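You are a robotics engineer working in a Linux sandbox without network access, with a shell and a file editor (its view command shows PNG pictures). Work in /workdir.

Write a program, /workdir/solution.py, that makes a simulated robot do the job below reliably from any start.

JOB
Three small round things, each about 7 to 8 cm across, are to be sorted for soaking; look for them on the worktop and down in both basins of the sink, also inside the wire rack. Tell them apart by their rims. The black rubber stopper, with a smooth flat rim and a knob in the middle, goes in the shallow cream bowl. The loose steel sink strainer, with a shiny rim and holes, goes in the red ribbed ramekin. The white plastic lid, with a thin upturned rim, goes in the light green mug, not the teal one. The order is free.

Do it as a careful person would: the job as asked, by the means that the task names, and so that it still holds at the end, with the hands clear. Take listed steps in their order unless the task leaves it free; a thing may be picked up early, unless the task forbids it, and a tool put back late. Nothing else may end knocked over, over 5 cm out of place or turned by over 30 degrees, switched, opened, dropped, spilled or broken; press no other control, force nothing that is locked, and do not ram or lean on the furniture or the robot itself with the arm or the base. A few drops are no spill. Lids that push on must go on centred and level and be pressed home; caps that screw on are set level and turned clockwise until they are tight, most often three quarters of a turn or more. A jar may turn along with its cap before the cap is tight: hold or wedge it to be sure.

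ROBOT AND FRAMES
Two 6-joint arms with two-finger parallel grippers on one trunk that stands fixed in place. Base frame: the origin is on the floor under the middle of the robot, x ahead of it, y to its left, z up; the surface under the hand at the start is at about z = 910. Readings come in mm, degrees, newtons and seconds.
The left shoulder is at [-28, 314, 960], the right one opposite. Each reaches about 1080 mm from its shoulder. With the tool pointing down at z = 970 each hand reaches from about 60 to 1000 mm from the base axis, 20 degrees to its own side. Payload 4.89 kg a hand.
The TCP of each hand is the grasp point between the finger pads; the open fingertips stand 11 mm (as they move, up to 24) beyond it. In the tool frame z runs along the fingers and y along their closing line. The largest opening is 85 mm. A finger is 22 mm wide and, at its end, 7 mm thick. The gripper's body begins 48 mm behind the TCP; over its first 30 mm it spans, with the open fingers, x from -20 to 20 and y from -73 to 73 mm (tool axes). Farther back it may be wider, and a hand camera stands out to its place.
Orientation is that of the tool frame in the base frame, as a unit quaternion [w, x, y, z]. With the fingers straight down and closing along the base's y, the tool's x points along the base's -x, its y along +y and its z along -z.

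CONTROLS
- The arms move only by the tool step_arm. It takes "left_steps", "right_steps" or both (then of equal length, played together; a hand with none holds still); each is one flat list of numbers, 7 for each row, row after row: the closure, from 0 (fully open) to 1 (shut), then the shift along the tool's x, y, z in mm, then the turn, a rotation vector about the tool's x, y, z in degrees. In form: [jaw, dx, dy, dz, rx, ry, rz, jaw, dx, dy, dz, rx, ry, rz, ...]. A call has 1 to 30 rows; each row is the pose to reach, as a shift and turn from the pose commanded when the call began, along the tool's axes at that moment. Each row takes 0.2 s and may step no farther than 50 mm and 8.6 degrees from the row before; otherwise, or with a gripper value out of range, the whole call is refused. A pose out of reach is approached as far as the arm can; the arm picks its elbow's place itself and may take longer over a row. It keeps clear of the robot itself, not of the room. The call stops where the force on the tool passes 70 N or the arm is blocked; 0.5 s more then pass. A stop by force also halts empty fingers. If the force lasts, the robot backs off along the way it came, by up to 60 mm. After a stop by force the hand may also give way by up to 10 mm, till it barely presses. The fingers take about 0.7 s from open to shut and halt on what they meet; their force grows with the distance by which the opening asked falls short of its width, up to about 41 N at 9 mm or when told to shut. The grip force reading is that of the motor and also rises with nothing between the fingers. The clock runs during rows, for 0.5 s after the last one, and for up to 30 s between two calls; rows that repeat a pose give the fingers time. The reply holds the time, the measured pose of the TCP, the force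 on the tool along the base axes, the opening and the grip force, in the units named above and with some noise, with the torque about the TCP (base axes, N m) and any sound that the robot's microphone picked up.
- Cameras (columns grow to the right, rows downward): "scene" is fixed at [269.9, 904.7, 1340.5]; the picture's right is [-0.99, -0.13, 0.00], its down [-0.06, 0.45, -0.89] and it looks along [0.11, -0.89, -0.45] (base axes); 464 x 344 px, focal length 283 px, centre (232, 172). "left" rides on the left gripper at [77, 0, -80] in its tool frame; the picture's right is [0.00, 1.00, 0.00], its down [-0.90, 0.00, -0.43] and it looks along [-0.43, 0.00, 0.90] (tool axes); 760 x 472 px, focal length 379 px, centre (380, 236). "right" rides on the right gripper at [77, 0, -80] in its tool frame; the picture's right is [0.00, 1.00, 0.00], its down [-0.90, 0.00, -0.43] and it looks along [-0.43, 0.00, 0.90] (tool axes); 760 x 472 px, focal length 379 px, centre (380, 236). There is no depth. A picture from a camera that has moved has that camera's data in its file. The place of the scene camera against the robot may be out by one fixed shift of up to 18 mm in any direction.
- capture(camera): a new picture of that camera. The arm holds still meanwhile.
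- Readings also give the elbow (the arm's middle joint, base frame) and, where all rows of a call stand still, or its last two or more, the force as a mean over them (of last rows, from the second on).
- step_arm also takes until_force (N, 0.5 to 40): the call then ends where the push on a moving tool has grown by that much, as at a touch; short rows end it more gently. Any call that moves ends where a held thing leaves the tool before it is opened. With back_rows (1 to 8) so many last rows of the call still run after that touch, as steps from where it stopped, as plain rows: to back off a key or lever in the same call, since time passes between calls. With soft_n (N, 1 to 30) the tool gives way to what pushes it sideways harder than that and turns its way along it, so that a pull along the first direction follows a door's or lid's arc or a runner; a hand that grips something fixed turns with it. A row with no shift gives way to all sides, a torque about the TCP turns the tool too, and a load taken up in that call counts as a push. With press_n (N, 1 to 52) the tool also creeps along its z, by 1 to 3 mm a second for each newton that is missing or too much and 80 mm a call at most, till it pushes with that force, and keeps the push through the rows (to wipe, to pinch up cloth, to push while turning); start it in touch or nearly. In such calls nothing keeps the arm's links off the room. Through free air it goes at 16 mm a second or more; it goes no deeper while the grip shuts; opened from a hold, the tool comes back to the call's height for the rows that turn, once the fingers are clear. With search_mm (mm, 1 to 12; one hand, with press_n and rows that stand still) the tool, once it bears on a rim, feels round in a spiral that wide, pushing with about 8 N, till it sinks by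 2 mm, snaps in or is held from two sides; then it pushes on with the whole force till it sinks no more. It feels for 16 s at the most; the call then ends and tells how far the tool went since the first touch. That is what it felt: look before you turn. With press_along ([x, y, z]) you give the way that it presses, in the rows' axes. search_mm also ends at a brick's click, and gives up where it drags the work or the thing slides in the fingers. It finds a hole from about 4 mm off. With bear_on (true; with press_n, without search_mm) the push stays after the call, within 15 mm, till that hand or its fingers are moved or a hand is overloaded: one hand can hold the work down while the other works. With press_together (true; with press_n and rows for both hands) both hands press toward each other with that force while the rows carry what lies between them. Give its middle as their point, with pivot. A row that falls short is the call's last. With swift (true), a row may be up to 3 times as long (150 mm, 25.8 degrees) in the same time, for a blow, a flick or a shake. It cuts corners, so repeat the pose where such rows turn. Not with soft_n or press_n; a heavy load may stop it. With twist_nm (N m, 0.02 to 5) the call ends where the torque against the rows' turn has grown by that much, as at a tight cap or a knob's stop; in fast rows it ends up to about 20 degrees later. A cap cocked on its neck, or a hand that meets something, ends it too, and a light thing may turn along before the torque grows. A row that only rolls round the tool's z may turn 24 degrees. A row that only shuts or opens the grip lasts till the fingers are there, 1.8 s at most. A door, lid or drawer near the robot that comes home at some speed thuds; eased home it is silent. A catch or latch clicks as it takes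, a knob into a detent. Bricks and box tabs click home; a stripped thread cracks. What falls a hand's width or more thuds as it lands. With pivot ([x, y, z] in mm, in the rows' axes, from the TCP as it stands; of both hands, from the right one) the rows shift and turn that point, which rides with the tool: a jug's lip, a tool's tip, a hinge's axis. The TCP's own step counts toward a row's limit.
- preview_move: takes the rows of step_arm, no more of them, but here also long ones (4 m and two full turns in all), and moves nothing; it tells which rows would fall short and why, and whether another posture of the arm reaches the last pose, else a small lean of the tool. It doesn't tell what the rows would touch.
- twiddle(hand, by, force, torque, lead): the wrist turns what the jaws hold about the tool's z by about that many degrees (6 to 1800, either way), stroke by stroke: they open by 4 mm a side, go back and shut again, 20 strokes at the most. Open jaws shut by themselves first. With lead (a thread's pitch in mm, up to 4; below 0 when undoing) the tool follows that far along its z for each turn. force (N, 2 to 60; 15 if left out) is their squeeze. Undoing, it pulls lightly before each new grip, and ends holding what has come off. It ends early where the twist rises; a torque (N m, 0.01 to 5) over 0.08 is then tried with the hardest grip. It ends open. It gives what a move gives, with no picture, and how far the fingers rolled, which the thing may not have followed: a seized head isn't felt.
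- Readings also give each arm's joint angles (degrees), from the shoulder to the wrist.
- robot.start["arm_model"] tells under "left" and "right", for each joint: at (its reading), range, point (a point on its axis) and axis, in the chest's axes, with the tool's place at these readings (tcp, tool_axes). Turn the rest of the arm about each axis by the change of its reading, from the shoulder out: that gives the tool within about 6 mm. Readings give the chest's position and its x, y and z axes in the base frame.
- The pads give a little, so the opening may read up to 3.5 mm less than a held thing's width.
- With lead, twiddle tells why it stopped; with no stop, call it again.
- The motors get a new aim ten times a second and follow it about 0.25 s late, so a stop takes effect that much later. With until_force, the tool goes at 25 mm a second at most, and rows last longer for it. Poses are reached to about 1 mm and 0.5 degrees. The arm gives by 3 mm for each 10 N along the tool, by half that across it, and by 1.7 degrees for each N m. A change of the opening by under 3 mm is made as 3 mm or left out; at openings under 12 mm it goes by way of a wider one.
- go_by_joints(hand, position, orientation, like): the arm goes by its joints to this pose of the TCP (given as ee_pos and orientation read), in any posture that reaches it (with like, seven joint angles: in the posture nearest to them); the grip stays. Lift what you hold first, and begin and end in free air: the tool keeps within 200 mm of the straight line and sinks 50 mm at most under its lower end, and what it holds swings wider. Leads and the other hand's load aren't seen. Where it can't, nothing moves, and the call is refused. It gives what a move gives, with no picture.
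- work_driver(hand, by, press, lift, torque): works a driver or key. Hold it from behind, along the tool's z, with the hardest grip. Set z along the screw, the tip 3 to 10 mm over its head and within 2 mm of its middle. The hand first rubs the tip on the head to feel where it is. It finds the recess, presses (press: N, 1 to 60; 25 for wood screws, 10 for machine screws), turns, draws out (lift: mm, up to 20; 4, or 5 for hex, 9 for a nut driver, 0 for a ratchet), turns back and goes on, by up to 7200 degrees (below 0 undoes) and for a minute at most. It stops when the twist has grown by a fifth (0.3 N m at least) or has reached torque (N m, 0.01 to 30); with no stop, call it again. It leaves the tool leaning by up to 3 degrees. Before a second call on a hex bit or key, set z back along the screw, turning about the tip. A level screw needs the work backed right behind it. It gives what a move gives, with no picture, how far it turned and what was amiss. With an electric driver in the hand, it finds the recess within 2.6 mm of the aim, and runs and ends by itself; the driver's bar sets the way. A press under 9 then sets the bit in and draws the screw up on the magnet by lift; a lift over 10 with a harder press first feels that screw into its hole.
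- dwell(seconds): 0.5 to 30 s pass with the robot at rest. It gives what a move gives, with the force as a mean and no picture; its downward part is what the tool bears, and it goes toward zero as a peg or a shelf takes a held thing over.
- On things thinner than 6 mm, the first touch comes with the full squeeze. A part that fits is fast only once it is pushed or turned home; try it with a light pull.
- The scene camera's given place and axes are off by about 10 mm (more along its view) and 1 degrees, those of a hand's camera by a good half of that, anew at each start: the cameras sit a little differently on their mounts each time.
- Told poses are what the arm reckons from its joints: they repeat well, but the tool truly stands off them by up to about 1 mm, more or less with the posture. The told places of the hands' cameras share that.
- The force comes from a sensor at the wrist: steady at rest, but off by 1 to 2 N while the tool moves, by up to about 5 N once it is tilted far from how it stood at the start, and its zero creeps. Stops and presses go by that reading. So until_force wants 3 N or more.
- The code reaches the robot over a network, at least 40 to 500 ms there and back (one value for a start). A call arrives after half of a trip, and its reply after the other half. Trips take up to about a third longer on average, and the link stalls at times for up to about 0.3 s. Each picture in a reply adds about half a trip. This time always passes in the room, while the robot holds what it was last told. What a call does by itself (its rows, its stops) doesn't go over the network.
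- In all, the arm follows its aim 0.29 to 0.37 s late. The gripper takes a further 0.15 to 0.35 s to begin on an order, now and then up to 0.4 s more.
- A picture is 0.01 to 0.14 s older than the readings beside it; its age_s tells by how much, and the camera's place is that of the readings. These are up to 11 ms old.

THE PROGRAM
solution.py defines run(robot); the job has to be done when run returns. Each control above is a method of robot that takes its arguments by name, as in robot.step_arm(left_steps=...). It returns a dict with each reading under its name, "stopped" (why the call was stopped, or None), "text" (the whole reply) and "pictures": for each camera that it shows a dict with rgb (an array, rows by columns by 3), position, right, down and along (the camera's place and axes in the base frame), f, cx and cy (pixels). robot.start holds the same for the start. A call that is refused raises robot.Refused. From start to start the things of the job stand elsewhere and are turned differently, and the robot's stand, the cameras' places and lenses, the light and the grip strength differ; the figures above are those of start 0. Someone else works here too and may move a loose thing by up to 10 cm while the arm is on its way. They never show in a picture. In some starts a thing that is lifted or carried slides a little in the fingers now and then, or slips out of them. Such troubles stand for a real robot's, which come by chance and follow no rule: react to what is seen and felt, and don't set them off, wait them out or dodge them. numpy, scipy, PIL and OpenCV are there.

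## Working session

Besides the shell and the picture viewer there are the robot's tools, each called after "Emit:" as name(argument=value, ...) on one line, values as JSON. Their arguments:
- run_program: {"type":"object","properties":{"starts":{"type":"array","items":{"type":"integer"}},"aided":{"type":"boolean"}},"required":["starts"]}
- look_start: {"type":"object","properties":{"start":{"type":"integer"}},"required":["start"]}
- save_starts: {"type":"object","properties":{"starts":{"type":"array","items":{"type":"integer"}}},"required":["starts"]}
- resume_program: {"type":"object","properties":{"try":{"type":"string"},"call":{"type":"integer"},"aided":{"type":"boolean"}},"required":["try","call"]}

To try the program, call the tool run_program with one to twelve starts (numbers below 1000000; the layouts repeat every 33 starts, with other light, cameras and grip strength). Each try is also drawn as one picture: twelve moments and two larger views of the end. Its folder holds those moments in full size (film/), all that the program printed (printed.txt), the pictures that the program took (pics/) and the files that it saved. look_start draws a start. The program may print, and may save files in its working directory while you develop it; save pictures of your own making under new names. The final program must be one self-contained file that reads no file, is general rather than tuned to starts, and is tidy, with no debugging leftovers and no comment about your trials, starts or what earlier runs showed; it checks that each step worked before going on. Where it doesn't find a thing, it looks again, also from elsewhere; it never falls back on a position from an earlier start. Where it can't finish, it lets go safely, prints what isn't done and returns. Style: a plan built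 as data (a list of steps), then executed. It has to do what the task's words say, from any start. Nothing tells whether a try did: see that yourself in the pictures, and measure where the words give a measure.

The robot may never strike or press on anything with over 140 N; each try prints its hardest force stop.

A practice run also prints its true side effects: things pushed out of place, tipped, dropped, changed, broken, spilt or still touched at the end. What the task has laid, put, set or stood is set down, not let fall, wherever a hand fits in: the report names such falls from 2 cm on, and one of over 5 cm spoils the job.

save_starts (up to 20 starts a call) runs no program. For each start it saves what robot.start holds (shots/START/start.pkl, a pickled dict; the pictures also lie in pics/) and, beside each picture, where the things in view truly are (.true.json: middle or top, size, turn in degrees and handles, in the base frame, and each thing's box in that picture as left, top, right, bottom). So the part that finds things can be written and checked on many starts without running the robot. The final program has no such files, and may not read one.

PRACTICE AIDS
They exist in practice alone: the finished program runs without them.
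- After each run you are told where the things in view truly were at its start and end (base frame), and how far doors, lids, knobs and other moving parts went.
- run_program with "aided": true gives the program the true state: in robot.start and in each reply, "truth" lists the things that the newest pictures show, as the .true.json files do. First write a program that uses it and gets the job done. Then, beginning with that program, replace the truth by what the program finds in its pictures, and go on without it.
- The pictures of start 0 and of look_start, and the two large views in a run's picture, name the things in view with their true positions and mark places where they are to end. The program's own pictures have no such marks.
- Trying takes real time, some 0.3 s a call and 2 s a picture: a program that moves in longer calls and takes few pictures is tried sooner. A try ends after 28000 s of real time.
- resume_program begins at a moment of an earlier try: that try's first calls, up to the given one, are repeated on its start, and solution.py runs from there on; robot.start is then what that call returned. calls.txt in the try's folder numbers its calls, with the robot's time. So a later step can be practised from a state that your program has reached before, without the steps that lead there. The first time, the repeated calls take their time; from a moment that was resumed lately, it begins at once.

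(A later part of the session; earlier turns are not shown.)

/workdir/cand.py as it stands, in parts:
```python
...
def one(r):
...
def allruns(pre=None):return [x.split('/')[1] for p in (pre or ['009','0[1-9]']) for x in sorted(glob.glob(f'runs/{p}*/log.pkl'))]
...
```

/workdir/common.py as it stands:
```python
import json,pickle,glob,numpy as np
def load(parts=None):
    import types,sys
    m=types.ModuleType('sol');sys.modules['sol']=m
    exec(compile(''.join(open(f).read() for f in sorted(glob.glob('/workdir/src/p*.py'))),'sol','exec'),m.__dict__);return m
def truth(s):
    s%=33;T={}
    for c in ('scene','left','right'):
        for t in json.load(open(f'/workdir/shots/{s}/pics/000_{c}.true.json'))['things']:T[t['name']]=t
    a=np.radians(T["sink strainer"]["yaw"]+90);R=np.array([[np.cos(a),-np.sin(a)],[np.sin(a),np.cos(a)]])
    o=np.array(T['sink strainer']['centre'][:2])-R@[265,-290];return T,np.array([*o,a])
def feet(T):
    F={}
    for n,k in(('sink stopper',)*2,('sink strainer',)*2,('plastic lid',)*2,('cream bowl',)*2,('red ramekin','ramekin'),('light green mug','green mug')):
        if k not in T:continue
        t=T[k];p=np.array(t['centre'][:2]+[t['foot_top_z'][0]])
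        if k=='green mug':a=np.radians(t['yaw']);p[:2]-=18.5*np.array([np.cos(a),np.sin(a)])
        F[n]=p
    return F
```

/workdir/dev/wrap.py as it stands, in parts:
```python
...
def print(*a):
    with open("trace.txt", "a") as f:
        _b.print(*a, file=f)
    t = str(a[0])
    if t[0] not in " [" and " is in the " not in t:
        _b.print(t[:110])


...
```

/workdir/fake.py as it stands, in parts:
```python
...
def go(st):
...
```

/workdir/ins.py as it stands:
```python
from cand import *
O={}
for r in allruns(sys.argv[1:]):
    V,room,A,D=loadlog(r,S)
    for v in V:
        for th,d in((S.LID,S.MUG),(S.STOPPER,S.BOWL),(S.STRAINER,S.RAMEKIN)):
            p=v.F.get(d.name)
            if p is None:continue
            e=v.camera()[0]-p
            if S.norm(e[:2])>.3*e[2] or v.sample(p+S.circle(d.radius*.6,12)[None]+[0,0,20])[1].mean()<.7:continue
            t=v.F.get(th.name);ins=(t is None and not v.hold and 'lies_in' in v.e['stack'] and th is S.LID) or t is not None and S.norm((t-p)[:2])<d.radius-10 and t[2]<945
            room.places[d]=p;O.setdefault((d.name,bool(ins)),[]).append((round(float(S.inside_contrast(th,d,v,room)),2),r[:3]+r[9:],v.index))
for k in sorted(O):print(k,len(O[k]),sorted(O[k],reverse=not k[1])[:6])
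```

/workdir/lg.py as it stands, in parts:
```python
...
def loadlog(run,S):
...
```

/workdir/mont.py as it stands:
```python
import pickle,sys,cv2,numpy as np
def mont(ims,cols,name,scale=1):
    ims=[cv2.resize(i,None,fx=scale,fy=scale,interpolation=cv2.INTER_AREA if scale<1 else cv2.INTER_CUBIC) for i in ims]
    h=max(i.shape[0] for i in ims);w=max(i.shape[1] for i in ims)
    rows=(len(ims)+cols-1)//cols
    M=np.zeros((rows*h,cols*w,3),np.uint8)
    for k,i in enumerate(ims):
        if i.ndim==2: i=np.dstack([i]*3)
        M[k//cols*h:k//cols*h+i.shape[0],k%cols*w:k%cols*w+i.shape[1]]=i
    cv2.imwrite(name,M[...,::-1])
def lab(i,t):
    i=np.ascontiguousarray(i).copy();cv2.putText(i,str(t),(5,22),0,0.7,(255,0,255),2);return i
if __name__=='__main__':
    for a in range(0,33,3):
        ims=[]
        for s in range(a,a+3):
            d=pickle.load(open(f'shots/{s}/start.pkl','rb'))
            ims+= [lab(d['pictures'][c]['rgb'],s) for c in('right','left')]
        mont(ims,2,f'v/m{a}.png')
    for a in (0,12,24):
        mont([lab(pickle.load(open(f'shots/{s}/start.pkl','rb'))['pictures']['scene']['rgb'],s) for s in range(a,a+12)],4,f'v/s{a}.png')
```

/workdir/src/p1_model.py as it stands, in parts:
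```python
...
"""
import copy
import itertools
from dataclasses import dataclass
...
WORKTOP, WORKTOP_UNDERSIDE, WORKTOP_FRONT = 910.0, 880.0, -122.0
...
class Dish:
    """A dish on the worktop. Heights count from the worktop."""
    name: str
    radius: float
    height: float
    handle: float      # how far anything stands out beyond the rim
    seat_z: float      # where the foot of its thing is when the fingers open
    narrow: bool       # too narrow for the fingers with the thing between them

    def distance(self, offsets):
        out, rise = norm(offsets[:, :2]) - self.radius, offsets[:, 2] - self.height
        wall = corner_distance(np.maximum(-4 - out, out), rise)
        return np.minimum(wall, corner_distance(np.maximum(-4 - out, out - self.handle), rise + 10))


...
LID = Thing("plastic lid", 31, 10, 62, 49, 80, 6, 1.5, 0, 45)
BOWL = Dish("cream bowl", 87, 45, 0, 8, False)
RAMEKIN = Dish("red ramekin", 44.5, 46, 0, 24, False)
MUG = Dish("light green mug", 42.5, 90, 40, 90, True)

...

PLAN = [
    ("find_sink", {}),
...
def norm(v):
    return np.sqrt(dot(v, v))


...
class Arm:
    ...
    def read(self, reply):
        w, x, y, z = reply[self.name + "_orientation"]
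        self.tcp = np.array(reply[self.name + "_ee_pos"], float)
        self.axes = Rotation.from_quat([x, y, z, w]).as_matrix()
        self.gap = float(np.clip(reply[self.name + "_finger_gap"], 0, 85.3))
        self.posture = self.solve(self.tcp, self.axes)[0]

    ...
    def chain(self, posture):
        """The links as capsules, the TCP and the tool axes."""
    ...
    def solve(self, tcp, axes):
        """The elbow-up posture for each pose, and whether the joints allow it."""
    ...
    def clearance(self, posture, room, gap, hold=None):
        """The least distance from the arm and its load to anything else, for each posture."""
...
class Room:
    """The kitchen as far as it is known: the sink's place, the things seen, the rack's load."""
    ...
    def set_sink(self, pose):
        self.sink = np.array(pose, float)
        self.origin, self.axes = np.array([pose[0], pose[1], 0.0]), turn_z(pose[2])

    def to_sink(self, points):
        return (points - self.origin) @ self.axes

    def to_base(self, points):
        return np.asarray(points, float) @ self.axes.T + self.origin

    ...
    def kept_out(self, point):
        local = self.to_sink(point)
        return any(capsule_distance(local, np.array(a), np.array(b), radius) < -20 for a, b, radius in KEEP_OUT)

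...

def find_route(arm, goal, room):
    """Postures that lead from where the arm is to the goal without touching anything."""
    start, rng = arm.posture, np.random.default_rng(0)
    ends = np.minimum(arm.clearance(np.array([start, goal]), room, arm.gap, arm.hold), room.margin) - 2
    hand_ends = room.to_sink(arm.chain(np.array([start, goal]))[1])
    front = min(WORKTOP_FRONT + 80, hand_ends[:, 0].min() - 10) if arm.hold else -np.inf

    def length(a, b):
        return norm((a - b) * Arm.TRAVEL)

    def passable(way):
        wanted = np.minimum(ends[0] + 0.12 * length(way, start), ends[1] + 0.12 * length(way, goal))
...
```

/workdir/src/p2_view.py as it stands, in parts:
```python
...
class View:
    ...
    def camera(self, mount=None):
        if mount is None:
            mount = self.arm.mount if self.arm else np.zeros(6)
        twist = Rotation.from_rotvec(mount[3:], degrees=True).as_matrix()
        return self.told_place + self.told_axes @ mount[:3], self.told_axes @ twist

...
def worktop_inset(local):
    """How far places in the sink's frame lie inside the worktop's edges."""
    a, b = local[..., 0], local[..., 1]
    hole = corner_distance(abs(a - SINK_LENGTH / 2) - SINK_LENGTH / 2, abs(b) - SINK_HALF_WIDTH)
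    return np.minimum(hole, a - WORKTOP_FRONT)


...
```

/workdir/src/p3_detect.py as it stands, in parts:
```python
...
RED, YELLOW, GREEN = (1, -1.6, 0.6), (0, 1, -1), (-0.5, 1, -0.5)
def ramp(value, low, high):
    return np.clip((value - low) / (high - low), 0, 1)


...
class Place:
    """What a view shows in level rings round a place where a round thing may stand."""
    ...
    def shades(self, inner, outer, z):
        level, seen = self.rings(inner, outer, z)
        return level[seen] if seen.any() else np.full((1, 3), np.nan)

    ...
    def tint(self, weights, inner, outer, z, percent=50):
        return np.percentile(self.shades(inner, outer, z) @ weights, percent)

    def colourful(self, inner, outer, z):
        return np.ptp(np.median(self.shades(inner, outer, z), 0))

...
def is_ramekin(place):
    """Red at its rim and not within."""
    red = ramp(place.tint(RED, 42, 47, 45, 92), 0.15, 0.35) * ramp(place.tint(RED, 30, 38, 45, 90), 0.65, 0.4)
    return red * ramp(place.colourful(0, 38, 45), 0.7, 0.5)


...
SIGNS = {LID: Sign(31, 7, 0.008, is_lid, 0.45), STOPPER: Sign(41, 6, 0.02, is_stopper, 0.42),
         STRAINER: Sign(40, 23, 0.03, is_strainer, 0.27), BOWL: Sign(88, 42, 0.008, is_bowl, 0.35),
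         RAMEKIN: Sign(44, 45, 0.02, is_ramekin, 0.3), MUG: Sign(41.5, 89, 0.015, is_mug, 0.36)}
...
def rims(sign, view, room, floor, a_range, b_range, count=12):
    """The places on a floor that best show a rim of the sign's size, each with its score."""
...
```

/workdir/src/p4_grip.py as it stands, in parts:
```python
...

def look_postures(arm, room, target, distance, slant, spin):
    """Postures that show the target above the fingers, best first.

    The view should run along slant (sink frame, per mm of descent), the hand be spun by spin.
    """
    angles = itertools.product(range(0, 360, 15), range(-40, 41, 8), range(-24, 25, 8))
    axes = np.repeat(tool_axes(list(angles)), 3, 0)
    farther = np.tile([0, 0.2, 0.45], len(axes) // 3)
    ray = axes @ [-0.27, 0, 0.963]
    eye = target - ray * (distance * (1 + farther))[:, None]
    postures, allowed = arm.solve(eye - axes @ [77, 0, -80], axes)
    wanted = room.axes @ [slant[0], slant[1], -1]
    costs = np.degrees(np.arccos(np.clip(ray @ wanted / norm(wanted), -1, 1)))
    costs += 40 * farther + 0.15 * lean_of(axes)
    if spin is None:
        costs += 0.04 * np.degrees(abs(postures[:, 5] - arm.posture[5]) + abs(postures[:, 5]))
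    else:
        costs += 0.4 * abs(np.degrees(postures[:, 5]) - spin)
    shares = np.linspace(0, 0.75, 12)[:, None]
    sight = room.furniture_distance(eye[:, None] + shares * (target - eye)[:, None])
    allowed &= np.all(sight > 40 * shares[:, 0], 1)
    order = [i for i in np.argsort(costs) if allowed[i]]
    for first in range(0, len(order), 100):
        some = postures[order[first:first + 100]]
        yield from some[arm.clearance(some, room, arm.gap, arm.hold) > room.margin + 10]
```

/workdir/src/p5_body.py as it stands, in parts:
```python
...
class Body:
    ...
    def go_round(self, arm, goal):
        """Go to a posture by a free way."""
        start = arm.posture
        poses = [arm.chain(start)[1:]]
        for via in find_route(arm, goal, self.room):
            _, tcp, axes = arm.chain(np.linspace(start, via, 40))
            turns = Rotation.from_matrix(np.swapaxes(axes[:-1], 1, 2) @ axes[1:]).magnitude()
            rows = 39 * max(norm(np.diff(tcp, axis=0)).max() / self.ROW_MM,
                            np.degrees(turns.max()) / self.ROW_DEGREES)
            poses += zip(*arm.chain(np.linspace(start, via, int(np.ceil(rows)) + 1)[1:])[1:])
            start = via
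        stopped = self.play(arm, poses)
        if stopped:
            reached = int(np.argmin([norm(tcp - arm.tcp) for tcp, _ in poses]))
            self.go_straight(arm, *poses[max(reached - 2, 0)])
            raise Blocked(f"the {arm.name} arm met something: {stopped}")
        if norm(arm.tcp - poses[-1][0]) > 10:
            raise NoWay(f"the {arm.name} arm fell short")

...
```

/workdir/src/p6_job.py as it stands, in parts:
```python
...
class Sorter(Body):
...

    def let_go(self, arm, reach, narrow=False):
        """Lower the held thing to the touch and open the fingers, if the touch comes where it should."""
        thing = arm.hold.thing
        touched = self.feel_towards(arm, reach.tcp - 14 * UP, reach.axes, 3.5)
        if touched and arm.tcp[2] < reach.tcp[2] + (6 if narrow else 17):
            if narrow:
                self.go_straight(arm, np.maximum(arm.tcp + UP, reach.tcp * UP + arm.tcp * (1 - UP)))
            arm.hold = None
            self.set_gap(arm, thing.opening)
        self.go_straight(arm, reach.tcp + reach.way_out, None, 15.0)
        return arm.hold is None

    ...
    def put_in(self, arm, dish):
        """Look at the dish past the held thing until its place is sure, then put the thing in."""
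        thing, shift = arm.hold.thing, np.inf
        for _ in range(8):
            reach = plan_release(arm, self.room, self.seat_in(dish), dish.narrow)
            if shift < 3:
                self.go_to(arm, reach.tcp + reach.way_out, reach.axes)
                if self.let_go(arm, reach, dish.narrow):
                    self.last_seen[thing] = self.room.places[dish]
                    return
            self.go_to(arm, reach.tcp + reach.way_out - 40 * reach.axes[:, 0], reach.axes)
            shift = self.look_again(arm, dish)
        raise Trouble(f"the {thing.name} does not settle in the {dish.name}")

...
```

View /workdir/v/a.png

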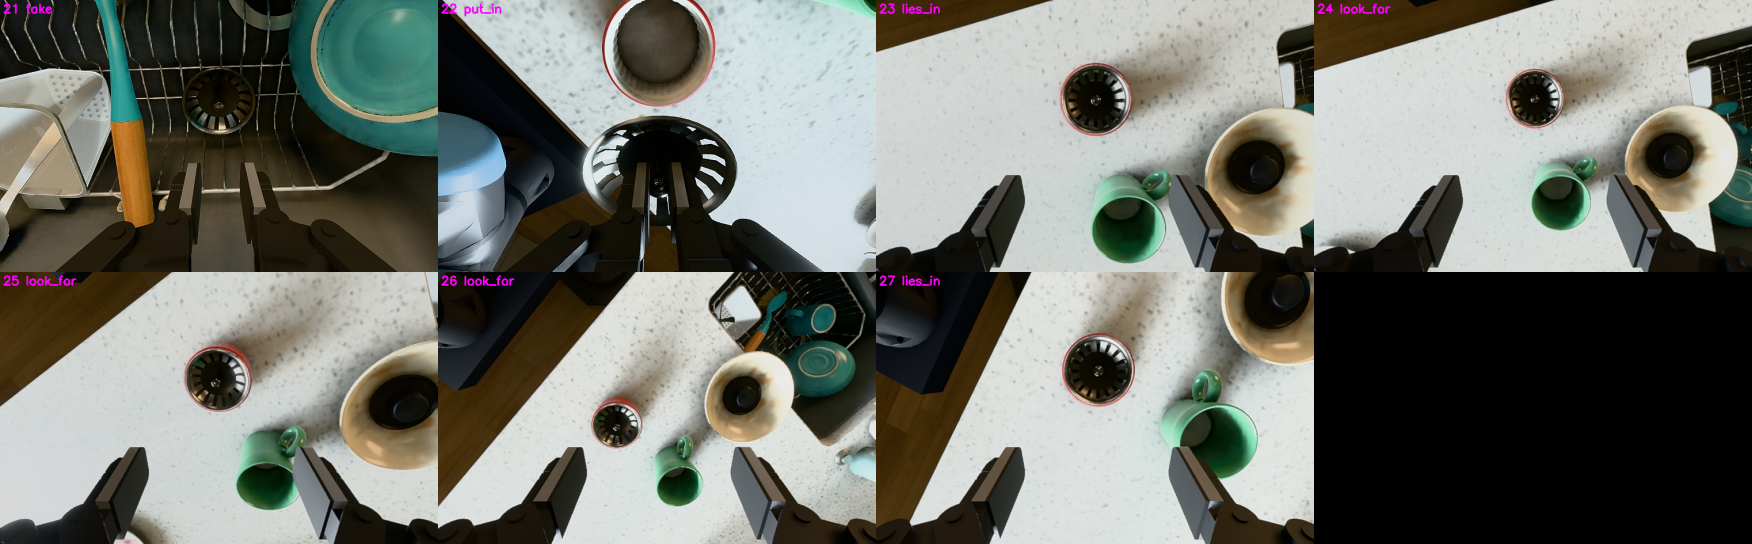

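```bash
cd /workdir && cat > t5.py <<'E'
from lg import *
S=load()
import sys
for r in ['012_start18','012_start4','012_start16','012_start9']:
    V,room,A,D=loadlog(r,S)
    for v in V:
        p=v.F.get('red ramekin')
        if p is None or 'lies_in' not in v.e['stack'] or S.norm((v.camera()[0]-p)[:2])>90 or v.index>30:continue
        C=[(s,f) for s,f in S.rims(S.SIGNS[S.RAMEKIN],v,room,910,*[(round(m-30),round(m+30)) for m in room.to_sink(p)[:2]])]
        for s,f in C[:2]:
            P=S.Place(v,room,f)
            print(r,v.index,round(s,2),(f-p).round(1),[round(float(x),2) for x in (P.tint(S.RED,42,47,45,92),P.tint(S.RED,30,38,45,90),P.colourful(0,38,45))], [round(float(P.tint(S.RED,k,k,45,50)),2) for k in range(38,50)])
E
python3 t5.py; (python3 cand.py 011 012 > cand.out 2>&1 &)
```

```text
012_start18 23 0.54 [ 1.4 -1.7 -0. ] [0.61, 0.03, 0.74] [-0.04, -0.02, 0.02, 0.02, 0.07, 0.26, 0.19, 0.39, 0.1, 0.02, 0.01, 0.01]
012_start18 23 0.27 [-7.8  6.4 -0. ] [0.24, 0.25, 0.64] [0.0, 0.0, 0.01, 0.01, 0.01, 0.01, 0.01, 0.01, 0.01, 0.01, 0.01, 0.02]
012_start18 27 0.54 [ 1.3 -1.9 -0. ] [0.6, 0.02, 0.82] [-0.03, -0.02, 0.01, 0.03, 0.08, 0.25, 0.18, 0.39, 0.1, 0.01, 0.01, 0.01]
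012_start18 27 0.28 [-7.8  6.3 -0. ] [0.24, 0.28, 0.83] [0.0, 0.0, 0.0, 0.01, 0.01, 0.01, 0.01, 0.01, 0.01, 0.01, 0.01, 0.02]
012_start4 25 0.53 [-3.2 -0.8  0. ] [0.48, 0.03, 0.38] [-0.03, -0.01, 0.02, 0.06, 0.17, 0.28, 0.11, 0.15, 0.05, 0.0, -0.0, -0.01]
012_start4 25 0.26 [5.9 7.2 0. ] [0.22, 0.2, 0.44] [0.0, -0.0, 0.0, 0.01, 0.0, 0.0, 0.0, 0.0, 0.0, 0.01, 0.01, 0.01]
012_start4 28 0.54 [-3.6 -0.9  0. ] [0.49, 0.03, 0.4] [-0.03, -0.02, 0.01, 0.04, 0.15, 0.29, 0.12, 0.16, 0.07, 0.02, 0.01, 0.0]
012_start4 28 0.25 [5.8 7.2 0. ] [0.28, 0.19, 0.42] [0.0, 0.0, 0.0, 0.0, 0.01, 0.01, 0.01, 0.01, 0.01, 0.01, 0.01, 0.01]
012_start9 26 0.51 [-0.6 -0.9 -0. ] [0.7, -0.01, 0.36] [-0.1, -0.05, -0.04, -0.02, 0.08, 0.38, 0.53, 0.29, 0.05, 0.0, -0.0, -0.0]
012_start9 26 0.21 [ 6.7  9.4 -0. ] [0.19, 0.29, 0.42] [-0.03, -0.01, -0.01, -0.01, -0.0, -0.0, -0.0, -0.0, 0.0, 0.0, 0.0, 0.0]
012_start9 29 0.51 [-2.3 -0.3 -0. ] [0.7, -0.01, 0.32] [-0.05, -0.04, -0.02, -0.01, 0.15, 0.18, 0.13, 0.17, 0.03, 0.01, 0.0, -0.0]
012_start9 29 0.24 [ 6.8  8.5 -0. ] [0.22, 0.23, 0.43] [-0.02, -0.01, -0.01, -0.0, -0.0, -0.0, -0.0, 0.0, 0.0, 0.0, 0.0, 0.0]
```

```bash
cd /workdir && cat > t6.py <<'E'
from common import *
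S=load()
for s in range(33):
    T,k=truth(s);F=feet(T);room=S.Room([]);room.set_sink(k)
    f=lambda n:'%5d %5d'%tuple(room.to_sink(F[n])[:2]) if n in F else '    -     -'
    print('%2d'%s,'robot %5d %5d %4d'%(*room.to_sink(np.zeros(3))[:2],np.degrees(k[2])),'| lid',f('plastic lid'),'mug',f('light green mug'),'| stop',f('sink stopper'),'bowl',f('cream bowl'),'| str',f('sink strainer'),'ram',f('red ramekin'))
E
python3 t6.py; grep -H -B3 "slipped" runs/0*/trace.txt | cut -c1-220 | grep -v "pic " | tail -50
```

```text
 0 robot  -372  -263    0 | lid    11  -701 mug   269  -872 | stop   140   105 bowl   290  -558 | str   265  -290 ram   -20  -820
 1 robot  -523  -313    0 | lid   -94  -690 mug    50  -906 | stop   378   114 bowl    98  -533 | str   265  -290 ram   -52  -589
 2 robot  -472  -163    0 | lid   -79  -334 mug   199  -803 | stop    75   149 bowl   204  -578 | str   265  -290 ram     5  -709
 3 robot  -372   -63    0 | lid   -76  -426 mug   498  -603 | stop   145   249 bowl   221  -533 | str   265  -290 ram   -56  -614
 4 robot  -572  -213    0 | lid   -81  -638 mug   159  -932 | stop   335   249 bowl   226  -672 | str   265  -290 ram   -48  -909
 5 robot  -522  -213    0 | lid   -32  -614 mug   201  -944 | stop   279   196 bowl   217  -564 | str   265  -290 ram    59  -904
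 6 robot  -572  -263    0 | lid   146  -437 mug   289  -913 | stop   386    82 bowl   223  -750 | str   265  -290 ram    -4  -724
 7 robot  -523  -313    0 | lid   -25  -404 mug   232  -934 | stop   327   113 bowl   257  -564 | str   265  -290 ram    61  -844
 8 robot  -573  -313    0 | lid    76  -429 mug   172  -876 | stop   324   229 bowl   244  -572 | str   265  -290 ram   -64  -652
 9 robot  -472  -563    0 | lid   -90  -241 mug   152  -629 | stop   283   285 bowl   347  -627 | str   265  -290 ram   -30  -762
10 robot  -522  -263    0 | lid   -78  -359 mug   324  -557 | stop   181   178 bowl   131  -561 | str   265  -290 ram    37  -762
11 robot  -572  -263    0 | lid   132  -435 mug   147  -888 | stop   287   204 bowl   231  -654 | str   265  -290 ram    -1  -670
12 robot  -373  -363    0 | lid   -66  -534 mug   248  -748 | stop   205    72 bowl   113  -533 | str   265  -290 ram   -42  -757
13 robot  -622  -262   45 | lid    21  -837 mug   267  -834 | stop   272   189 bowl    17  -678 | str   264  -290 ram    68  -987
14 robot  -622  -213    0 | lid   -65  -447 mug   355  -603 | stop   207   175 bowl   178  -484 | str   265  -290 ram   -70  -730
15 robot  -572  -263    0 | lid     1  -491 mug   295  -858 | stop   204   167 bowl   253  -621 | str   265  -290 ram    59  -823
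16 robot  -622  -263   45 | lid   -48  -572 mug    29  -874 | stop   280   196 bowl   208  -601 | str   264  -290 ram   -31  -724
17 robot  -523  -513    0 | lid   -42  -262 mug   381  -665 | stop   305   319 bowl   177  -485 | str   265  -290 ram    36  -694
18 robot  -423  -313    0 | lid    40  -430 mug   173  -654 | stop   336    86 bowl   177  -451 | str   265  -290 ram    22  -651
19 robot  -522  -113    0 | lid    22  -695 mug   262  -925 | stop   293    93 bowl   291  -538 | str   265  -290 ram    61  -955
20 robot  -523  -613    0 | lid    38  -432 mug    70  -916 | stop   308   281 bowl   354  -599 | str   265  -290 ram   -63  -739
21 robot  -522  -263    0 | lid   -12  -610 mug   159  -777 | stop   378   220 bowl   147  -536 | str   265  -290 ram    82  -979
22 robot  -522  -213    0 | lid   -86  -231 mug   232  -798 | stop   227   100 bowl   284  -602 | str   265  -290 ram   -31  -743
23 robot  -372  -263    0 | lid   -32  -337 mug   143  -714 | stop   129    95 bowl   178  -490 | str   265  -290 ram   -44  -736
24 robot  -472  -363    0 | lid   -54  -442 mug   148  -790 | stop   244   261 bowl   276  -528 | str   265  -290 ram    -7  -979
25 robot  -372  -263    0 | lid   -38  -400 mug   237  -780 | stop   131    82 bowl   246  -581 | str   265  -290 ram   -48  -787
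26 robot  -423  -313    0 | lid    81  -760 mug   243  -813 | stop   217    67 bowl   253  -548 | str   265  -290 ram   -86  -824
27 robot  -422  -113    0 | lid    15  -499 mug   231  -875 | stop   162   156 bowl   -29  -699 | str   265  -290 ram     6  -971
28 robot  -573  -313    0 | lid   181  -554 mug   200  -852 | stop   374   110 bowl   177  -691 | str   265  -290 ram   -52  -610
29 robot  -322  -413    0 | lid   -65  -545 mug   161  -894 | stop   341    64 bowl   341  -626 | str   265  -290 ram   -62  -845
30 robot  -423  -513    0 | lid    33  -675 mug   223  -838 | stop   232   287 bowl   253  -598 | str   265  -290 ram    47 -1004
31 robot  -572  -213    0 | lid    84  -441 mug   230  -916 | stop   201   211 bowl   251  -585 | str   265  -290 ram   -57  -757
32 robot  -472  -263    0 | lid    39  -498 mug   158  -865 | stop   185   179 bowl   274  -560 | str   265  -290 ram   -30  -834
runs/012_start10/trace.txt-[38 t159 cpu1] take ['plastic lid'] right tcp [ 444.5  -97.6 1019.8] lean 0 gap 61.2 F [-0.2, 0.1, -0.2] 
runs/012_start10/trace.txt-   call 39 STOPPED stopped in row 6 (right hand): the held thing left the tool; the commanded pose is now the measured one 85.2 49.1
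runs/012_start10/trace.txt-[39 t161 cpu0] put_in ['light green mug'] right tcp [ 582.7  -99.5 1074.2] lean 1 gap 49.1 F [-0.7, 0.4, 0.3] -> raised
runs/012_start10/trace.txt:the plastic lid slipped out of the fingers
--
runs/012_start16/trace.txt-[57 t205 cpu0] set_gap [] left tcp [311.7 963.7 674.1] lean 0 gap 27.3 F [0.4, -1.2, 3.2] 
runs/012_start16/trace.txt-   call 58 STOPPED stopped in row 14 (left hand): the held thing left the tool; the commanded pose is now the measured one 16.0 85.3
runs/012_start16/trace.txt-[58 t209 cpu4] take ['sink stopper'] left tcp [311.4 965.  811.2] lean 0 gap 16.0 F [0.3, -0.3, 0.7] -> raised
runs/012_start16/trace.txt:the sink stopper slipped out of the fingers
```

```bash
cd /workdir && cat fake.py | head -120; cat t3.py; cat build.sh; cat cand.out
```

```text
# kinematic stand-in for planner tests
from common import *
import sys,time
from scipy.spatial.transform import Rotation as Ro
S=load()
class Fake:
    class Refused(Exception):pass
    def __init__(s,st):
        s.start=pickle.load(open(f'shots/{st}/start.pkl','rb'));s.s=dict(s.start);T,s.k=truth(st);s.F=feet(T);s.held={};s.t=0;s.calls=0;s.pics=0
    def pose(s,h):
        q=s.s[h+'_orientation'];return np.array(s.s[h+'_ee_pos'],float),Ro.from_quat(list(q[1:])+[q[0]]).as_matrix()
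    def step_arm(s,left_steps=None,right_steps=None,until_force=None):
        h='left' if left_steps else 'right';r=np.array(left_steps or right_steps).reshape(-1,7);assert len(r)<=30
        d=np.diff(np.vstack([np.zeros(7),r]),axis=0);assert S.norm(d[:,1:4]).max()<50 and S.norm(d[:,4:]).max()<8.6,d
        p,R=s.pose(h);p=p+R@r[-1,1:4];R=R@Ro.from_rotvec(r[-1,4:],degrees=True).as_matrix();q=Ro.from_matrix(R).as_quat()
        s.s[h+'_ee_pos']=p;s.s[h+'_orientation']=[q[3],*q[:3]];g=85*(1-r[-1,0]);s.t+=len(r)*.2+.8;s.calls+=1
        if h in s.held:
            t,f=s.held[h];s.F[t.name]=p+R@f
            if g>t.width:
                del s.held[h]
                if s.F[t.name][2]<910:s.F[t.name][2]=910
        else:
            for t in(S.LID,S.STOPPER,S.STRAINER):
                if S.norm(p-s.F[t.name]-[0,0,20])<35 and g<t.width:s.held[h]=t,R.T@(s.F[t.name]-p)
        s.s[h+'_finger_gap']=s.held[h][0].width if h in s.held else g;s.s['stopped']=None
        if until_force==3.5:s.s['stopped']='touch';s.s[h+'_ee_pos']=p+[0,0,14];s.F[s.held[h][0].name]+=[0,0,14]
        return s.s
    def capture(s,camera):
        s.pics+=1;return s.s
def go(st):
    f=Fake(st)
    S.fit_mount=lambda *a:True;S.fit_sink=lambda *a:f.k;S.carve_rack=lambda *a:np.load('rack.npy')
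    def det(item,view,room,near=None,within=0):
        p=f.F[item.name].copy();p[2]=room.zone_floor(p);return 1,p
    S.detect=det;S.shows_inside=lambda t,d,*a:S.norm((f.F[t.name]-f.F[d.name])[:2])<15
    def bare(p,v):
        l=(p-[*f.k[:2],0])@S.turn_z(f.k[2]);return S.norm(l[:2]-[278,-1113])>160 and l[1]<400
    S.is_bare=bare
    o=[]
    lg=S.Sorter.let_go;tk=S.Sorter.take
    def let_go(self,arm,reach,*a):o.append(f"put[{reach.cost:.0f} lean {S.lean_of(reach.axes):.0f}]");return lg(self,arm,reach,*a)
    def take(self,arm,thing,*a):
        tk(self,arm,thing,*a);o.append(f"| {thing.name.split()[1]} {arm.name[0]} lean {S.lean_of(arm.axes):.0f}")
    S.Sorter.let_go=let_go;S.Sorter.take=take
    t=time.time();S.print=lambda *a:(print('   !'+str(a[0]),flush=True) if ' is in ' not in str(a[0]) else 0)
    S.run(f);S.Sorter.let_go=lg;S.Sorter.take=tk
    print(st,f'cpu {time.time()-t:.0f} sim {f.t:.0f} calls {f.calls} pics {f.pics}',*o,flush=True)
fr=S.find_route
def find_route(arm,goal,room):
    gap=arm.gap
    t=time.time();r=None
    try:r=fr(arm,goal,room);return r
    finally:
        if time.time()-t>3 or r is None:print('  route',arm.name,r and len(r),round(time.time()-t),np.degrees(arm.posture).round(),np.degrees(goal).round(),room.to_sink(arm.chain(np.array([arm.posture,goal]))[1]).round().tolist(),arm.clearance(np.array([arm.posture,goal]),room,gap,arm.hold).round(),flush=True)
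S.find_route=find_route
for st in sys.argv[1:]:go(int(st))
from lg import *
import os,time
S=load();np.set_printoptions(precision=1,suppress=True)
for r in sorted(glob.glob('runs/0[1-9]*/log.pkl')+glob.glob('runs/009*/log.pkl')):
    r=r.split('/')[1];st=int(r.split('start')[1]);V,room,A,D=loadlog(r,S);T,k=truth(st)
    W=[v for v in V if 'calibrate' in v.e['stack'] or 'survey' in v.e['stack']];R=[v for v in W if v.arm.name=='right']
    rng=np.random.default_rng(0);o=[];t=time.time()
    for n in range(3):
        k0=k+rng.choice([-1,1],3)*[22,38,.04];o.append((S.fit_sink(R,k0)-k)*[1,1,57.3])
    print(r,*o,(S.fit_sink(W,k+[5,5,0])-k)*[1,1,57.3],round(time.time()-t))
#!/bin/bash
cd /workdir; cat src/p*.py > solution.py
case $1 in truth) cat dev/wrap.py >> solution.py; echo "USE_TRUTH = True" >> solution.py;; dev) cat dev/wrap.py >> solution.py; echo "USE_TRUTH = False" >> solution.py;; esac
python3 -m py_compile solution.py
```

```bash
cd /workdir && python3 - <<'E'
import re
def sub(f,a,b,n=1):
    s=open(f).read();assert s.count(a)>=1,(f,a);open(f,'w').write(s.replace(a,b) if n==0 else s.replace(a,b,n))
sub('src/p1_model.py','''def find_route(arm, goal, room):
    """Postures that lead from where the arm is to the goal without touching anything."""
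    start, rng = arm.posture, np.random.default_rng(0)
''','''def find_route(arm, start, goal, room):
    """Postures that lead from the start to the goal without touching anything."""
    rng = np.random.default_rng(0)
''')
sub('src/p1_model.py','''    narrow: bool       # too narrow for the fingers with the thing between them
''','''    leeway: float      # a touch more than this over the seat is a touch on the rim
    narrow: bool       # too narrow for the fingers with the thing between them
''')
sub('src/p1_model.py','''BOWL = Dish("cream bowl", 87, 45, 0, 8, False)
RAMEKIN = Dish("red ramekin", 44.5, 46, 0, 24, False)
MUG = Dish("light green mug", 42.5, 90, 40, 90, True)''','''BOWL = Dish("cream bowl", 87, 45, 0, 8, 28, False)
RAMEKIN = Dish("red ramekin", 44.5, 46, 0, 24, 17, False)
MUG = Dish("light green mug", 42.5, 90, 40, 90, 6, True)''')
sub('src/p6_job.py','def let_go(self, arm, reach, narrow=False):','def let_go(self, arm, reach, leeway=28, narrow=False):')
sub('src/p6_job.py','reach.tcp[2] + (6 if narrow else 17)','reach.tcp[2] + leeway')
sub('src/p6_job.py','self.let_go(arm, reach, dish.narrow)','self.let_go(arm, reach, dish.leeway, dish.narrow)')
sub('src/p4_grip.py','''def look_postures(''','''def fall_risk(room, feet):
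    """How bad it would be if a held thing slipped out over each of these places."""
    local = room.to_sink(feet)
    over_basin = (local[..., 0] > 0) & (local[..., 1] > 30)
    risk = ramp(worktop_inset(local), 65, 20) * np.where(over_basin, 0.3, 1)
    for item, foot in room.places.items():
        risk = np.maximum(risk, 0.6 * ramp(norm((feet - foot)[..., :2]) - item.radius, 45, 0))
    return risk + 0.12


def carry_vias(arm, goal, room):
    """Up to two postures on the way to the goal that keep a held thing over bare worktop."""
    _, tcp, axes = arm.chain(np.array([arm.posture, goal]))
    start, end = tcp + axes @ arm.hold.foot
    spots = room.to_base(CARRY_SPOTS)
    share = norm(spots - start) / (norm(spots - start) + norm(spots - end))
    between = arm.posture + share[:, None] * (goal - arm.posture)
    axes = arm.chain(between)[2]
    postures, usable = arm.solve(spots - axes @ arm.hold.foot, axes)
    usable &= abs(postures - between)[:, 5] < np.pi / 2
    usable &= arm.clearance(postures, room, arm.gap, arm.hold) > room.margin
    stops = np.vstack([start, spots[usable], end])
    legs = np.linspace(stops[:, None] + 0 * stops, stops + 0 * stops[:, None], 30)
    lengths = norm(legs[-1] - legs[0])
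    costs = fall_risk(room, legs).mean(0) * lengths + 15 * (lengths > 0)
    chosen = np.unravel_index(np.argmin(costs[0, :, None] + costs + costs[:, -1]), costs.shape)
    return [postures[usable][i - 1] for i in dict.fromkeys(chosen) if 0 < i < len(stops) - 1]


def plan_route(arm, goal, room):
    """Postures that lead to the goal; with a load, by the safer way round if that is free."""
    if arm.hold:
        stops = [arm.posture, *carry_vias(arm, goal, room), goal]
        with contextlib.suppress(NoWay):
            return [via for a, b in zip(stops, stops[1:]) for via in find_route(arm, a, b, room)]
    return find_route(arm, arm.posture, goal, room)


def look_postures(''')
sub('src/p1_model.py','import copy\n','import contextlib\nimport copy\n')
sub('src/p1_model.py','''PLAN = [''','''# Places for a held thing to pass: along the strip in front of the sink, and over the worktop.
CARRY_SPOTS = [(WORKTOP_FRONT / 2, b, WORKTOP + 60) for b in range(-440, 400, 75)]
CARRY_SPOTS += [(a, b, WORKTOP + 95) for a in range(-40, 400, 70) for b in range(-460, -1000, -70)]

PLAN = [''')
sub('src/p5_body.py','find_route(arm, goal, self.room)','plan_route(arm, goal, self.room)')
s=open('fake.py').read()
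s=s.replace("S.shows_inside=lambda t,d,*a:S.norm((f.F[t.name]-f.F[d.name])[:2])<15","S.inside_contrast=lambda t,d,*a:2*(S.norm((f.F[t.name]-f.F[d.name])[:2])<15);S.worktop_colour=lambda *a:1")
s=s[:s.index('fr=S.find_route')]+'''pr=S.plan_route;R=[]
def plan_route(arm,goal,room):
    r=pr(arm,goal,room)
    if arm.hold:
        P=np.vstack([np.linspace(a,b,20) for a,b in zip([arm.posture]+r,r)]);_,t,ax=arm.chain(P);R.append((CUR,arm.hold.thing.name,room.to_sink(t+ax@arm.hold.foot),[(room.to_sink(p),i.radius) for i,p in room.places.items()]))
    return r
S.plan_route=plan_route
for st in sys.argv[1:]:
    CUR=int(st);go(CUR)
pickle.dump(R,open(f'routes{sys.argv[1]}.pkl','wb'))
'''
open('fake.py','w').write(s)
E
cat cand.out; ls cache; uptime
```

```text
009_start0.pkl
010_start13.pkl
010_start14.pkl
010_start29.pkl
010_start3.pkl
011_start1.pkl
011_start2.pkl
011_start4.pkl
011_start5.pkl
f_bowl.pk
f_lid.pk
f_mug.pk
f_ramekin.pk
f_stopper.pk
f_strainer.pk
 10:32:36 up  3:20,  0 users,  load average: 1.88, 1.08, 1.99
```

```bash
cd /workdir && sleep 560; cat cand.out; ls cache | wc -l
```

```text
28
```

```bash
cd /workdir && sleep 60; cat cand.out; cat > t5.py <<'E'
from cand import *
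# terms of the ramekin test for true and false candidates
def f(r):
    V,room,A,D=loadlog(r,S);o=[]
    for x in one(r):
        if x['item']!='red ramekin':continue
        for (s,p),l in zip(x['C'],x['lab']):
            P=S.Place(V[x['i']],room,p);a=P.tint(S.RED,42,47,45,92)
            if a>.15 and s>.2 and not room.kept_out(p+[0,0,10]):
                sh=np.median(P.shades(0,38,45),0)
                o.append((r[:3]+r[9:],x['i'],l if l==0 or S.norm(p-x['t'])<6 else 2,s,a,P.tint(S.RED,30,38,45,90),np.ptp(sh),np.ptp(np.exp(sh)),*room.to_sink(p)[:2]))
    return o
R=sum(Pool(2).map(f,allruns(),1),[]);pickle.dump(R,open('ram.pk','wb'))
T=[r for r in R if r[2]==1];F=[r for r in R if r[2]==0]
fmt=lambda r:(*r[:2],*[round(float(x),2) for x in r[3:8]],int(r[8]),int(r[9]))
print(len(T),len(F))
for k in(5,6,7):print('true hi',k,[fmt(r) for r in sorted(T,key=lambda r:-r[k])[:4]])
for r in sorted(F,key=lambda r:-r[3]*S.ramp(r[4],.15,.35)*S.ramp(r[5],.65,.4))[:20]:print(fmt(r))
E
python3 t5.py
```

```text
725.4545521736145 3571
plastic lid cands 8749 visible 127 missed [('7', 4, 416, np.float64(0.9)), ('10', 15, 368, np.float64(1.0)), ('10', 16, 325, np.float64(0.8)), ('10', 20, 358, np.float64(1.0)), ('10', 21, 325, np.float64(0.8)), ('10', 22, 356, np.float64(1.0)), ('10', 23, 392, np.float64(1.0)), ('10', 24, 403, np.float64(1.0)), ('10', 25, 664, np.float64(1.0)), ('10', 38, 354, np.float64(1.0)), ('10', 39, 317, np.float64(1.0)), ('10', 40, 354, np.float64(1.0)), ('10', 41, 391, np.float64(1.0)), ('10', 42, 399, np.float64(1.0)), ('10', 43, 667, np.float64(1.0)), ('10', 59, 279, np.float64(1.0))]
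sink stopper cands 8209 visible 84 missed [('1', 9, 633, np.float64(1.0)), ('6', 9, 635, np.float64(0.8)), ('7', 9, 621, np.float64(1.0)), ('12', 9, 605, np.float64(1.0)), ('12', 11, 543, np.float64(1.0)), ('16', 19, 413, np.float64(1.0)), ('16', 20, 294, np.float64(1.0)), ('18', 9, 600, np.float64(1.0)), ('19', 9, 609, np.float64(1.0))]
sink strainer cands 7979 visible 194 missed []
cream bowl cands 2354 visible 168 missed []
red ramekin cands 3613 visible 153 missed []
light green mug cands 3682 visible 150 missed []
265 311
true hi 5 [('01220', 26, 0.23, 1.45, 0.6, 0.31, 0.06, -58, -744), ('01219', 7, 0.34, 1.15, 0.26, 0.21, 0.14, 64, -955), ('0103', 29, 0.26, 1.23, 0.24, 0.72, 0.04, -56, -612), ('01218', 35, 0.34, 0.47, 0.21, 0.66, 0.08, 24, -674)]
true hi 6 [('01218', 31, 0.54, 0.61, 0.02, 0.89, 0.07, 25, -681), ('01218', 58, 0.35, 0.72, 0.14, 0.86, 0.08, 23, -685), ('01218', 49, 0.5, 0.49, 0.03, 0.84, 0.07, 26, -681), ('01218', 45, 0.55, 0.6, 0.03, 0.83, 0.06, 26, -681)]
true hi 7 [('0124', 6, 0.56, 0.96, 0.08, 0.29, 0.17, -50, -914), ('01218', 6, 0.63, 1.21, 0.06, 0.48, 0.15, 22, -681), ('0114', 6, 0.52, 0.99, 0.08, 0.27, 0.15, -51, -912), ('01215', 6, 0.37, 1.11, 0.08, 0.24, 0.15, 62, -822)]
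('0128', 1, 0.39, 0.31, 0.42, 0.14, 0.08, -56, -641)
('01212', 19, 0.28, 1.12, 0.14, 0.3, 0.19, -35, -768)
('01210', 48, 0.28, 0.6, 0.32, 0.16, 0.09, 42, -752)
('0128', 1, 0.32, 0.33, 0.41, 0.14, 0.08, -53, -661)
('01217', 3, 0.28, 0.39, 0.39, 0.23, 0.12, 47, -700)
('01216', 2, 0.27, 0.34, 0.03, 0.1, 0.07, -41, -716)
('01217', 3, 0.35, 0.34, 0.47, 0.2, 0.11, 38, -682)
('0114', 0, 0.23, 0.64, 0.19, 0.23, 0.09, -60, -897)
('01216', 3, 0.23, 0.41, 0.31, 0.09, 0.06, -43, -720)
('0124', 0, 0.23, 0.63, 0.2, 0.24, 0.1, -61, -895)
('0117', 3, 0.22, 0.46, 0.16, 0.11, 0.07, 71, -853)
('01210', 2, 0.28, 0.66, 0.46, 0.19, 0.11, 22, -766)
('01210', 33, 0.21, 0.87, 0.28, 0.06, 0.04, 46, -752)
('0103', 3, 0.21, 0.34, 0.19, 0.19, 0.09, -62, -602)
('01218', 3, 0.32, 0.44, 0.5, 0.3, 0.12, 34, -688)
('01218', 3, 0.23, 0.32, 0.4, 0.26, 0.12, 39, -662)
('0115', 0, 0.3, 0.27, 0.23, 0.11, 0.06, 70, -900)
('0128', 6, 0.21, 1.22, 0.45, 0.22, 0.11, -74, -648)
('0117', 0, 0.25, 0.28, 0.21, 0.05, 0.04, 48, -830)
('01211', 3, 0.29, 0.58, 0.51, 0.08, 0.05, 10, -675)
```

```bash
cd /workdir && python3 - <<'E'
s=open('src/p3_detect.py').read()
a='''    red = ramp(place.tint(RED, 42, 47, 45, 92), 0.15, 0.35) * ramp(place.tint(RED, 30, 38, 45, 90), 0.65, 0.4)
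    return red * ramp(place.colourful(0, 38, 45), 0.7, 0.5)
'''
b='''    rim, within = place.tint(RED, 42, 47, 45, 92), place.tint(RED, 30, 38, 45, 90)
    return ramp(rim, 0.15, 0.35) * ramp(within, 0.65, 0.4)
'''
assert a in s;open('src/p3_detect.py','w').write(s.replace(a,b))
E
python3 ev.py lid,stopper,strainer,bowl,ramekin,mug | sed 's/np.float64//g'; python3 ins.py
```

```text
time 187
== plastic lid
  near 42 score [0.   0.66 0.8  0.87] err [1. 2. 3.] low [('01210', 39, 0), ('01210', 59, 0), ('01218', 6, 0.62), ('01215', 6, 0.63)]
  far 95 score [0.   0.14 0.71 0.85] err [1.8 2.6 3.4] low [('01210', 15, 0), ('01210', 20, 0), ('01210', 22, 0), ('01210', 23, 0)]
  partnear 5 score [0.   0.   0.07 0.58] err [0.9 1.2 1.3] low [('01210', 16, 0), ('01210', 21, 0), ('0117', 6, 0.07), ('01014', 6, 0.5)]
  survey best [('01217', 0.46), ('0117', 0.55), ('0129', 0.67), ('01215', 0.69), ('0124', 0.7), ('0111', 0.72)]
  false [('0116', 21, 0.82, 'T0.00', [433, -775, 909], 199), ('0116', 27, 0.82, 'T0.00', [433, -775, 909], 198), ('0129', 0, 0.73, 'T0.00', [432, -773, 909], 745), ('01212', 0, 0.62, 'T0.00', [428, -773, 909], 549), ('01029', 0, 0.4, 'T0.00', [429, -773, 910], 544), ('01218', 0, 0.4, 'T0.00', [430, -804, 909], 520), ('01218', 36, 0.32, 'T0.00', [559, -381, 909], 487)]
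== sink stopper
  near 51 score [0.   0.68 0.79 0.91] err [1.2 2.1 4.2] low [('01216', 20, 0), ('0111', 18, 0.36), ('01211', 19, 0.58), ('0117', 20, 0.63)]
  far 36 score [0.  0.3 0.8 0.9] err [1.8 3.  3.8] low [('0090', 10, 0), ('01029', 11, 0), ('01212', 11, 0), ('01216', 19, 0)]
  survey best [('01218', 0.61), ('0115', 0.63), ('01013', 0.65), ('01211', 0.69), ('0128', 0.71), ('0111', 0.72)]
  false [('01216', 19, 0.67, 'T0.00', [329, 153, 638], 29), ('01216', 20, 0.62, 'T0.00', [328, 152, 638], 30), ('01218', 4, 0.37, 'T0.00', [22, -675, 909], 843), ('01210', 63, 0.29, 'T0.00', [37, -763, 910], 221), ('01014', 7, 0.29, 'T0.00', [-67, -726, 910], 979), ('01211', 27, 0.29, 'T0.00', [1, -668, 909], 229), ('01215', 20, 0.28, 'T0.00', [61, -821, 910], 276)]
== sink strainer
  near 38 score [0.4  0.55 0.63 0.67] err [2.  3.3 4.8] low [('01013', 23, 0.4), ('0128', 21, 0.53), ('0116', 22, 0.54), ('0112', 24, 0.55)]
  far 125 score [0.   0.49 0.55 0.59] err [2.4 3.8 5.6] low [('01210', 15, 0), ('01210', 39, 0), ('0111', 10, 0.04), ('01215', 9, 0.39)]
  survey best [('01013', 0.57), ('0115', 0.57), ('0116', 0.57), ('01215', 0.57), ('01216', 0.57), ('01217', 0.57)]
  false [('0117', 15, 0.28, 'T0.00', [285, -189, 655], 103), ('01212', 4, 0.28, 'T0.33', [244, -213, 654], 81), ('0112', 14, 0.28, 'T0.00', [282, -182, 655], 109), ('01217', 5, 0.27, 'T0.36', [66, -178, 654], 230), ('01215', 4, 0.24, 'T0.31', [274, -319, 655], 30), ('01210', 63, 0.22, 'T0.00', [123, -146, 655], 684), ('0116', 14, 0.21, 'T0.00', [103, -144, 654], 220)]
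== cream bowl
  near 35 score [0.61 0.71 0.79 0.83] err [0.9 1.6 2.8] low [('01212', 26, 0.61), ('0112', 28, 0.67), ('01014', 25, 0.69), ('01216', 37, 0.71)]
  far 114 score [0.26 0.58 0.71 0.81] err [1.6 3.2 5.3] low [('01218', 28, 0.26), ('0117', 6, 0.28), ('0117', 4, 0.34), ('01218', 30, 0.48)]
  partnear 46 score [0.   0.23 0.34 0.71] err [1.1 3.5 6.2] low [('01210', 60, 0), ('01210', 61, 0), ('01211', 16, 0.16), ('0117', 22, 0.21)]
  survey best [('01220', 0.59), ('01029', 0.71), ('0115', 0.71), ('0112', 0.73), ('0117', 0.73), ('01216', 0.74)]
  false [('01210', 57, 0.26, 'T0.35', [136, -591, 910], 30), ('0117', 6, 0.21, 'T0.28', [244, -567, 910], 13), ('01220', 18, 0.2, 'T0.00', [247, -1057, 909], 470), ('01220', 26, 0.2, 'T0.00', [249, -1056, 909], 469), ('01217', 3, 0.19, 'T0.16', [261, -1020, 909], 540), ('01210', 43, 0.18, 'T0.28', [122, -573, 910], 13), ('01211', 17, 0.18, 'T0.00', [258, -1094, 909], 439)]
== red ramekin
  near 55 score [0.46 0.5  0.54 0.59] err [1.9 3.  6.4] low [('01212', 27, 0.46), ('01212', 24, 0.47), ('0128', 26, 0.48), ('0128', 23, 0.48)]
  far 97 score [0.38 0.51 0.66 0.75] err [2.1 3.4 7. ] low [('0090', 6, 0.38), ('0115', 26, 0.45), ('0129', 6, 0.46), ('01218', 69, 0.49)]
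  partnear 37 score [0.29 0.34 0.48 0.56] err [1.5 3.4 5.3] low [('0090', 33, 0.29), ('01216', 14, 0.3), ('0090', 14, 0.31), ('01211', 20, 0.32)]
  survey best [('01219', 0.61), ('01029', 0.65), ('01212', 0.65), ('01013', 0.66), ('0090', 0.68), ('0114', 0.71)]
  false []
== light green mug
  near 17 score [0.62 0.68 0.71 0.77] err [1.  2.1 2.3] low [('01219', 17, 0.62), ('0117', 18, 0.68), ('0115', 15, 0.68), ('01029', 15, 0.69)]
  far 112 score [0.58 0.68 0.77 0.83] err [1.5 2.7 7. ] low [('0114', 0, 0.58), ('01219', 0, 0.62), ('0124', 3, 0.62), ('0114', 3, 0.62)]
  partnear 15 score [0.39 0.46 0.6  0.65] err [1.9 3.9 4.6] low [('01216', 34, 0.39), ('0103', 20, 0.46), ('0090', 16, 0.47), ('0129', 16, 0.53)]
  survey best [('0103', 0.57), ('0114', 0.62), ('01219', 0.62), ('0124', 0.62), ('0115', 0.69), ('0128', 0.69)]
  false [('01218', 27, 0.28, 'T0.31', [165, -693, 909], 15), ('01218', 31, 0.28, 'T0.32', [163, -693, 909], 16), ('0090', 7, 0.26, 'T0.00', [219, -803, 910], 88), ('01219', 2, 0.2, 'T0.00', [177, -875, 910], 98), ('01218', 54, 0.19, 'T0.26', [145, -673, 909], 31), ('01029', 7, 0.18, 'T0.00', [131, -806, 910], 93), ('01218', 51, 0.17, 'T0.26', [146, -673, 909], 31)]
('cream bowl', False) 20 [(0.61, '01218', 7), (0.59, '01210', 46), (0.56, '0103', 23), (0.54, '0124', 3), (0.54, '0114', 3), (0.53, '0128', 19)]
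('cream bowl', True) 46 [(1.42, '01212', 26), (1.45, '0112', 23), (1.45, '0112', 28), (1.48, '01013', 21), (1.48, '01014', 25), (1.48, '0111', 25)]
('light green mug', False) 44 [(1.09, '0129', 17), (1.06, '0129', 16), (0.85, '0129', 1), (0.79, '0112', 15), (0.71, '0112', 0), (0.68, '0129', 3)]
('light green mug', True) 42 [(1.13, '01220', 26), (1.16, '01218', 72), (1.19, '01218', 16), (1.19, '01220', 18), (1.21, '0117', 19), (1.22, '0117', 29)]
('red ramekin', False) 31 [(0.47, '01029', 22), (0.44, '01014', 22), (0.41, '01218', 22), (0.4, '01218', 2), (0.37, '01218', 1), (0.37, '01210', 0)]
('red ramekin', True) 63 [(1.4, '0129', 29), (1.55, '0112', 29), (1.56, '0112', 26), (1.57, '01014', 26), (1.64, '0117', 31), (1.66, '01014', 23)]
```

```bash
cd /workdir && cat > t5.py <<'E'
from lg import *
S=load();I=[]
for r,ids in(('012_start9',(16,17,1,18)),('011_start6',(21,)),('012_start20',(26,))):
    V,room,A,D=loadlog(r,S);I+=[lab(V[i].rgb,f'{r} {i}') for i in ids]
mont(I,3,'v/a.png',.75)
E
python3 t5.py
```

```text
(no output)
```

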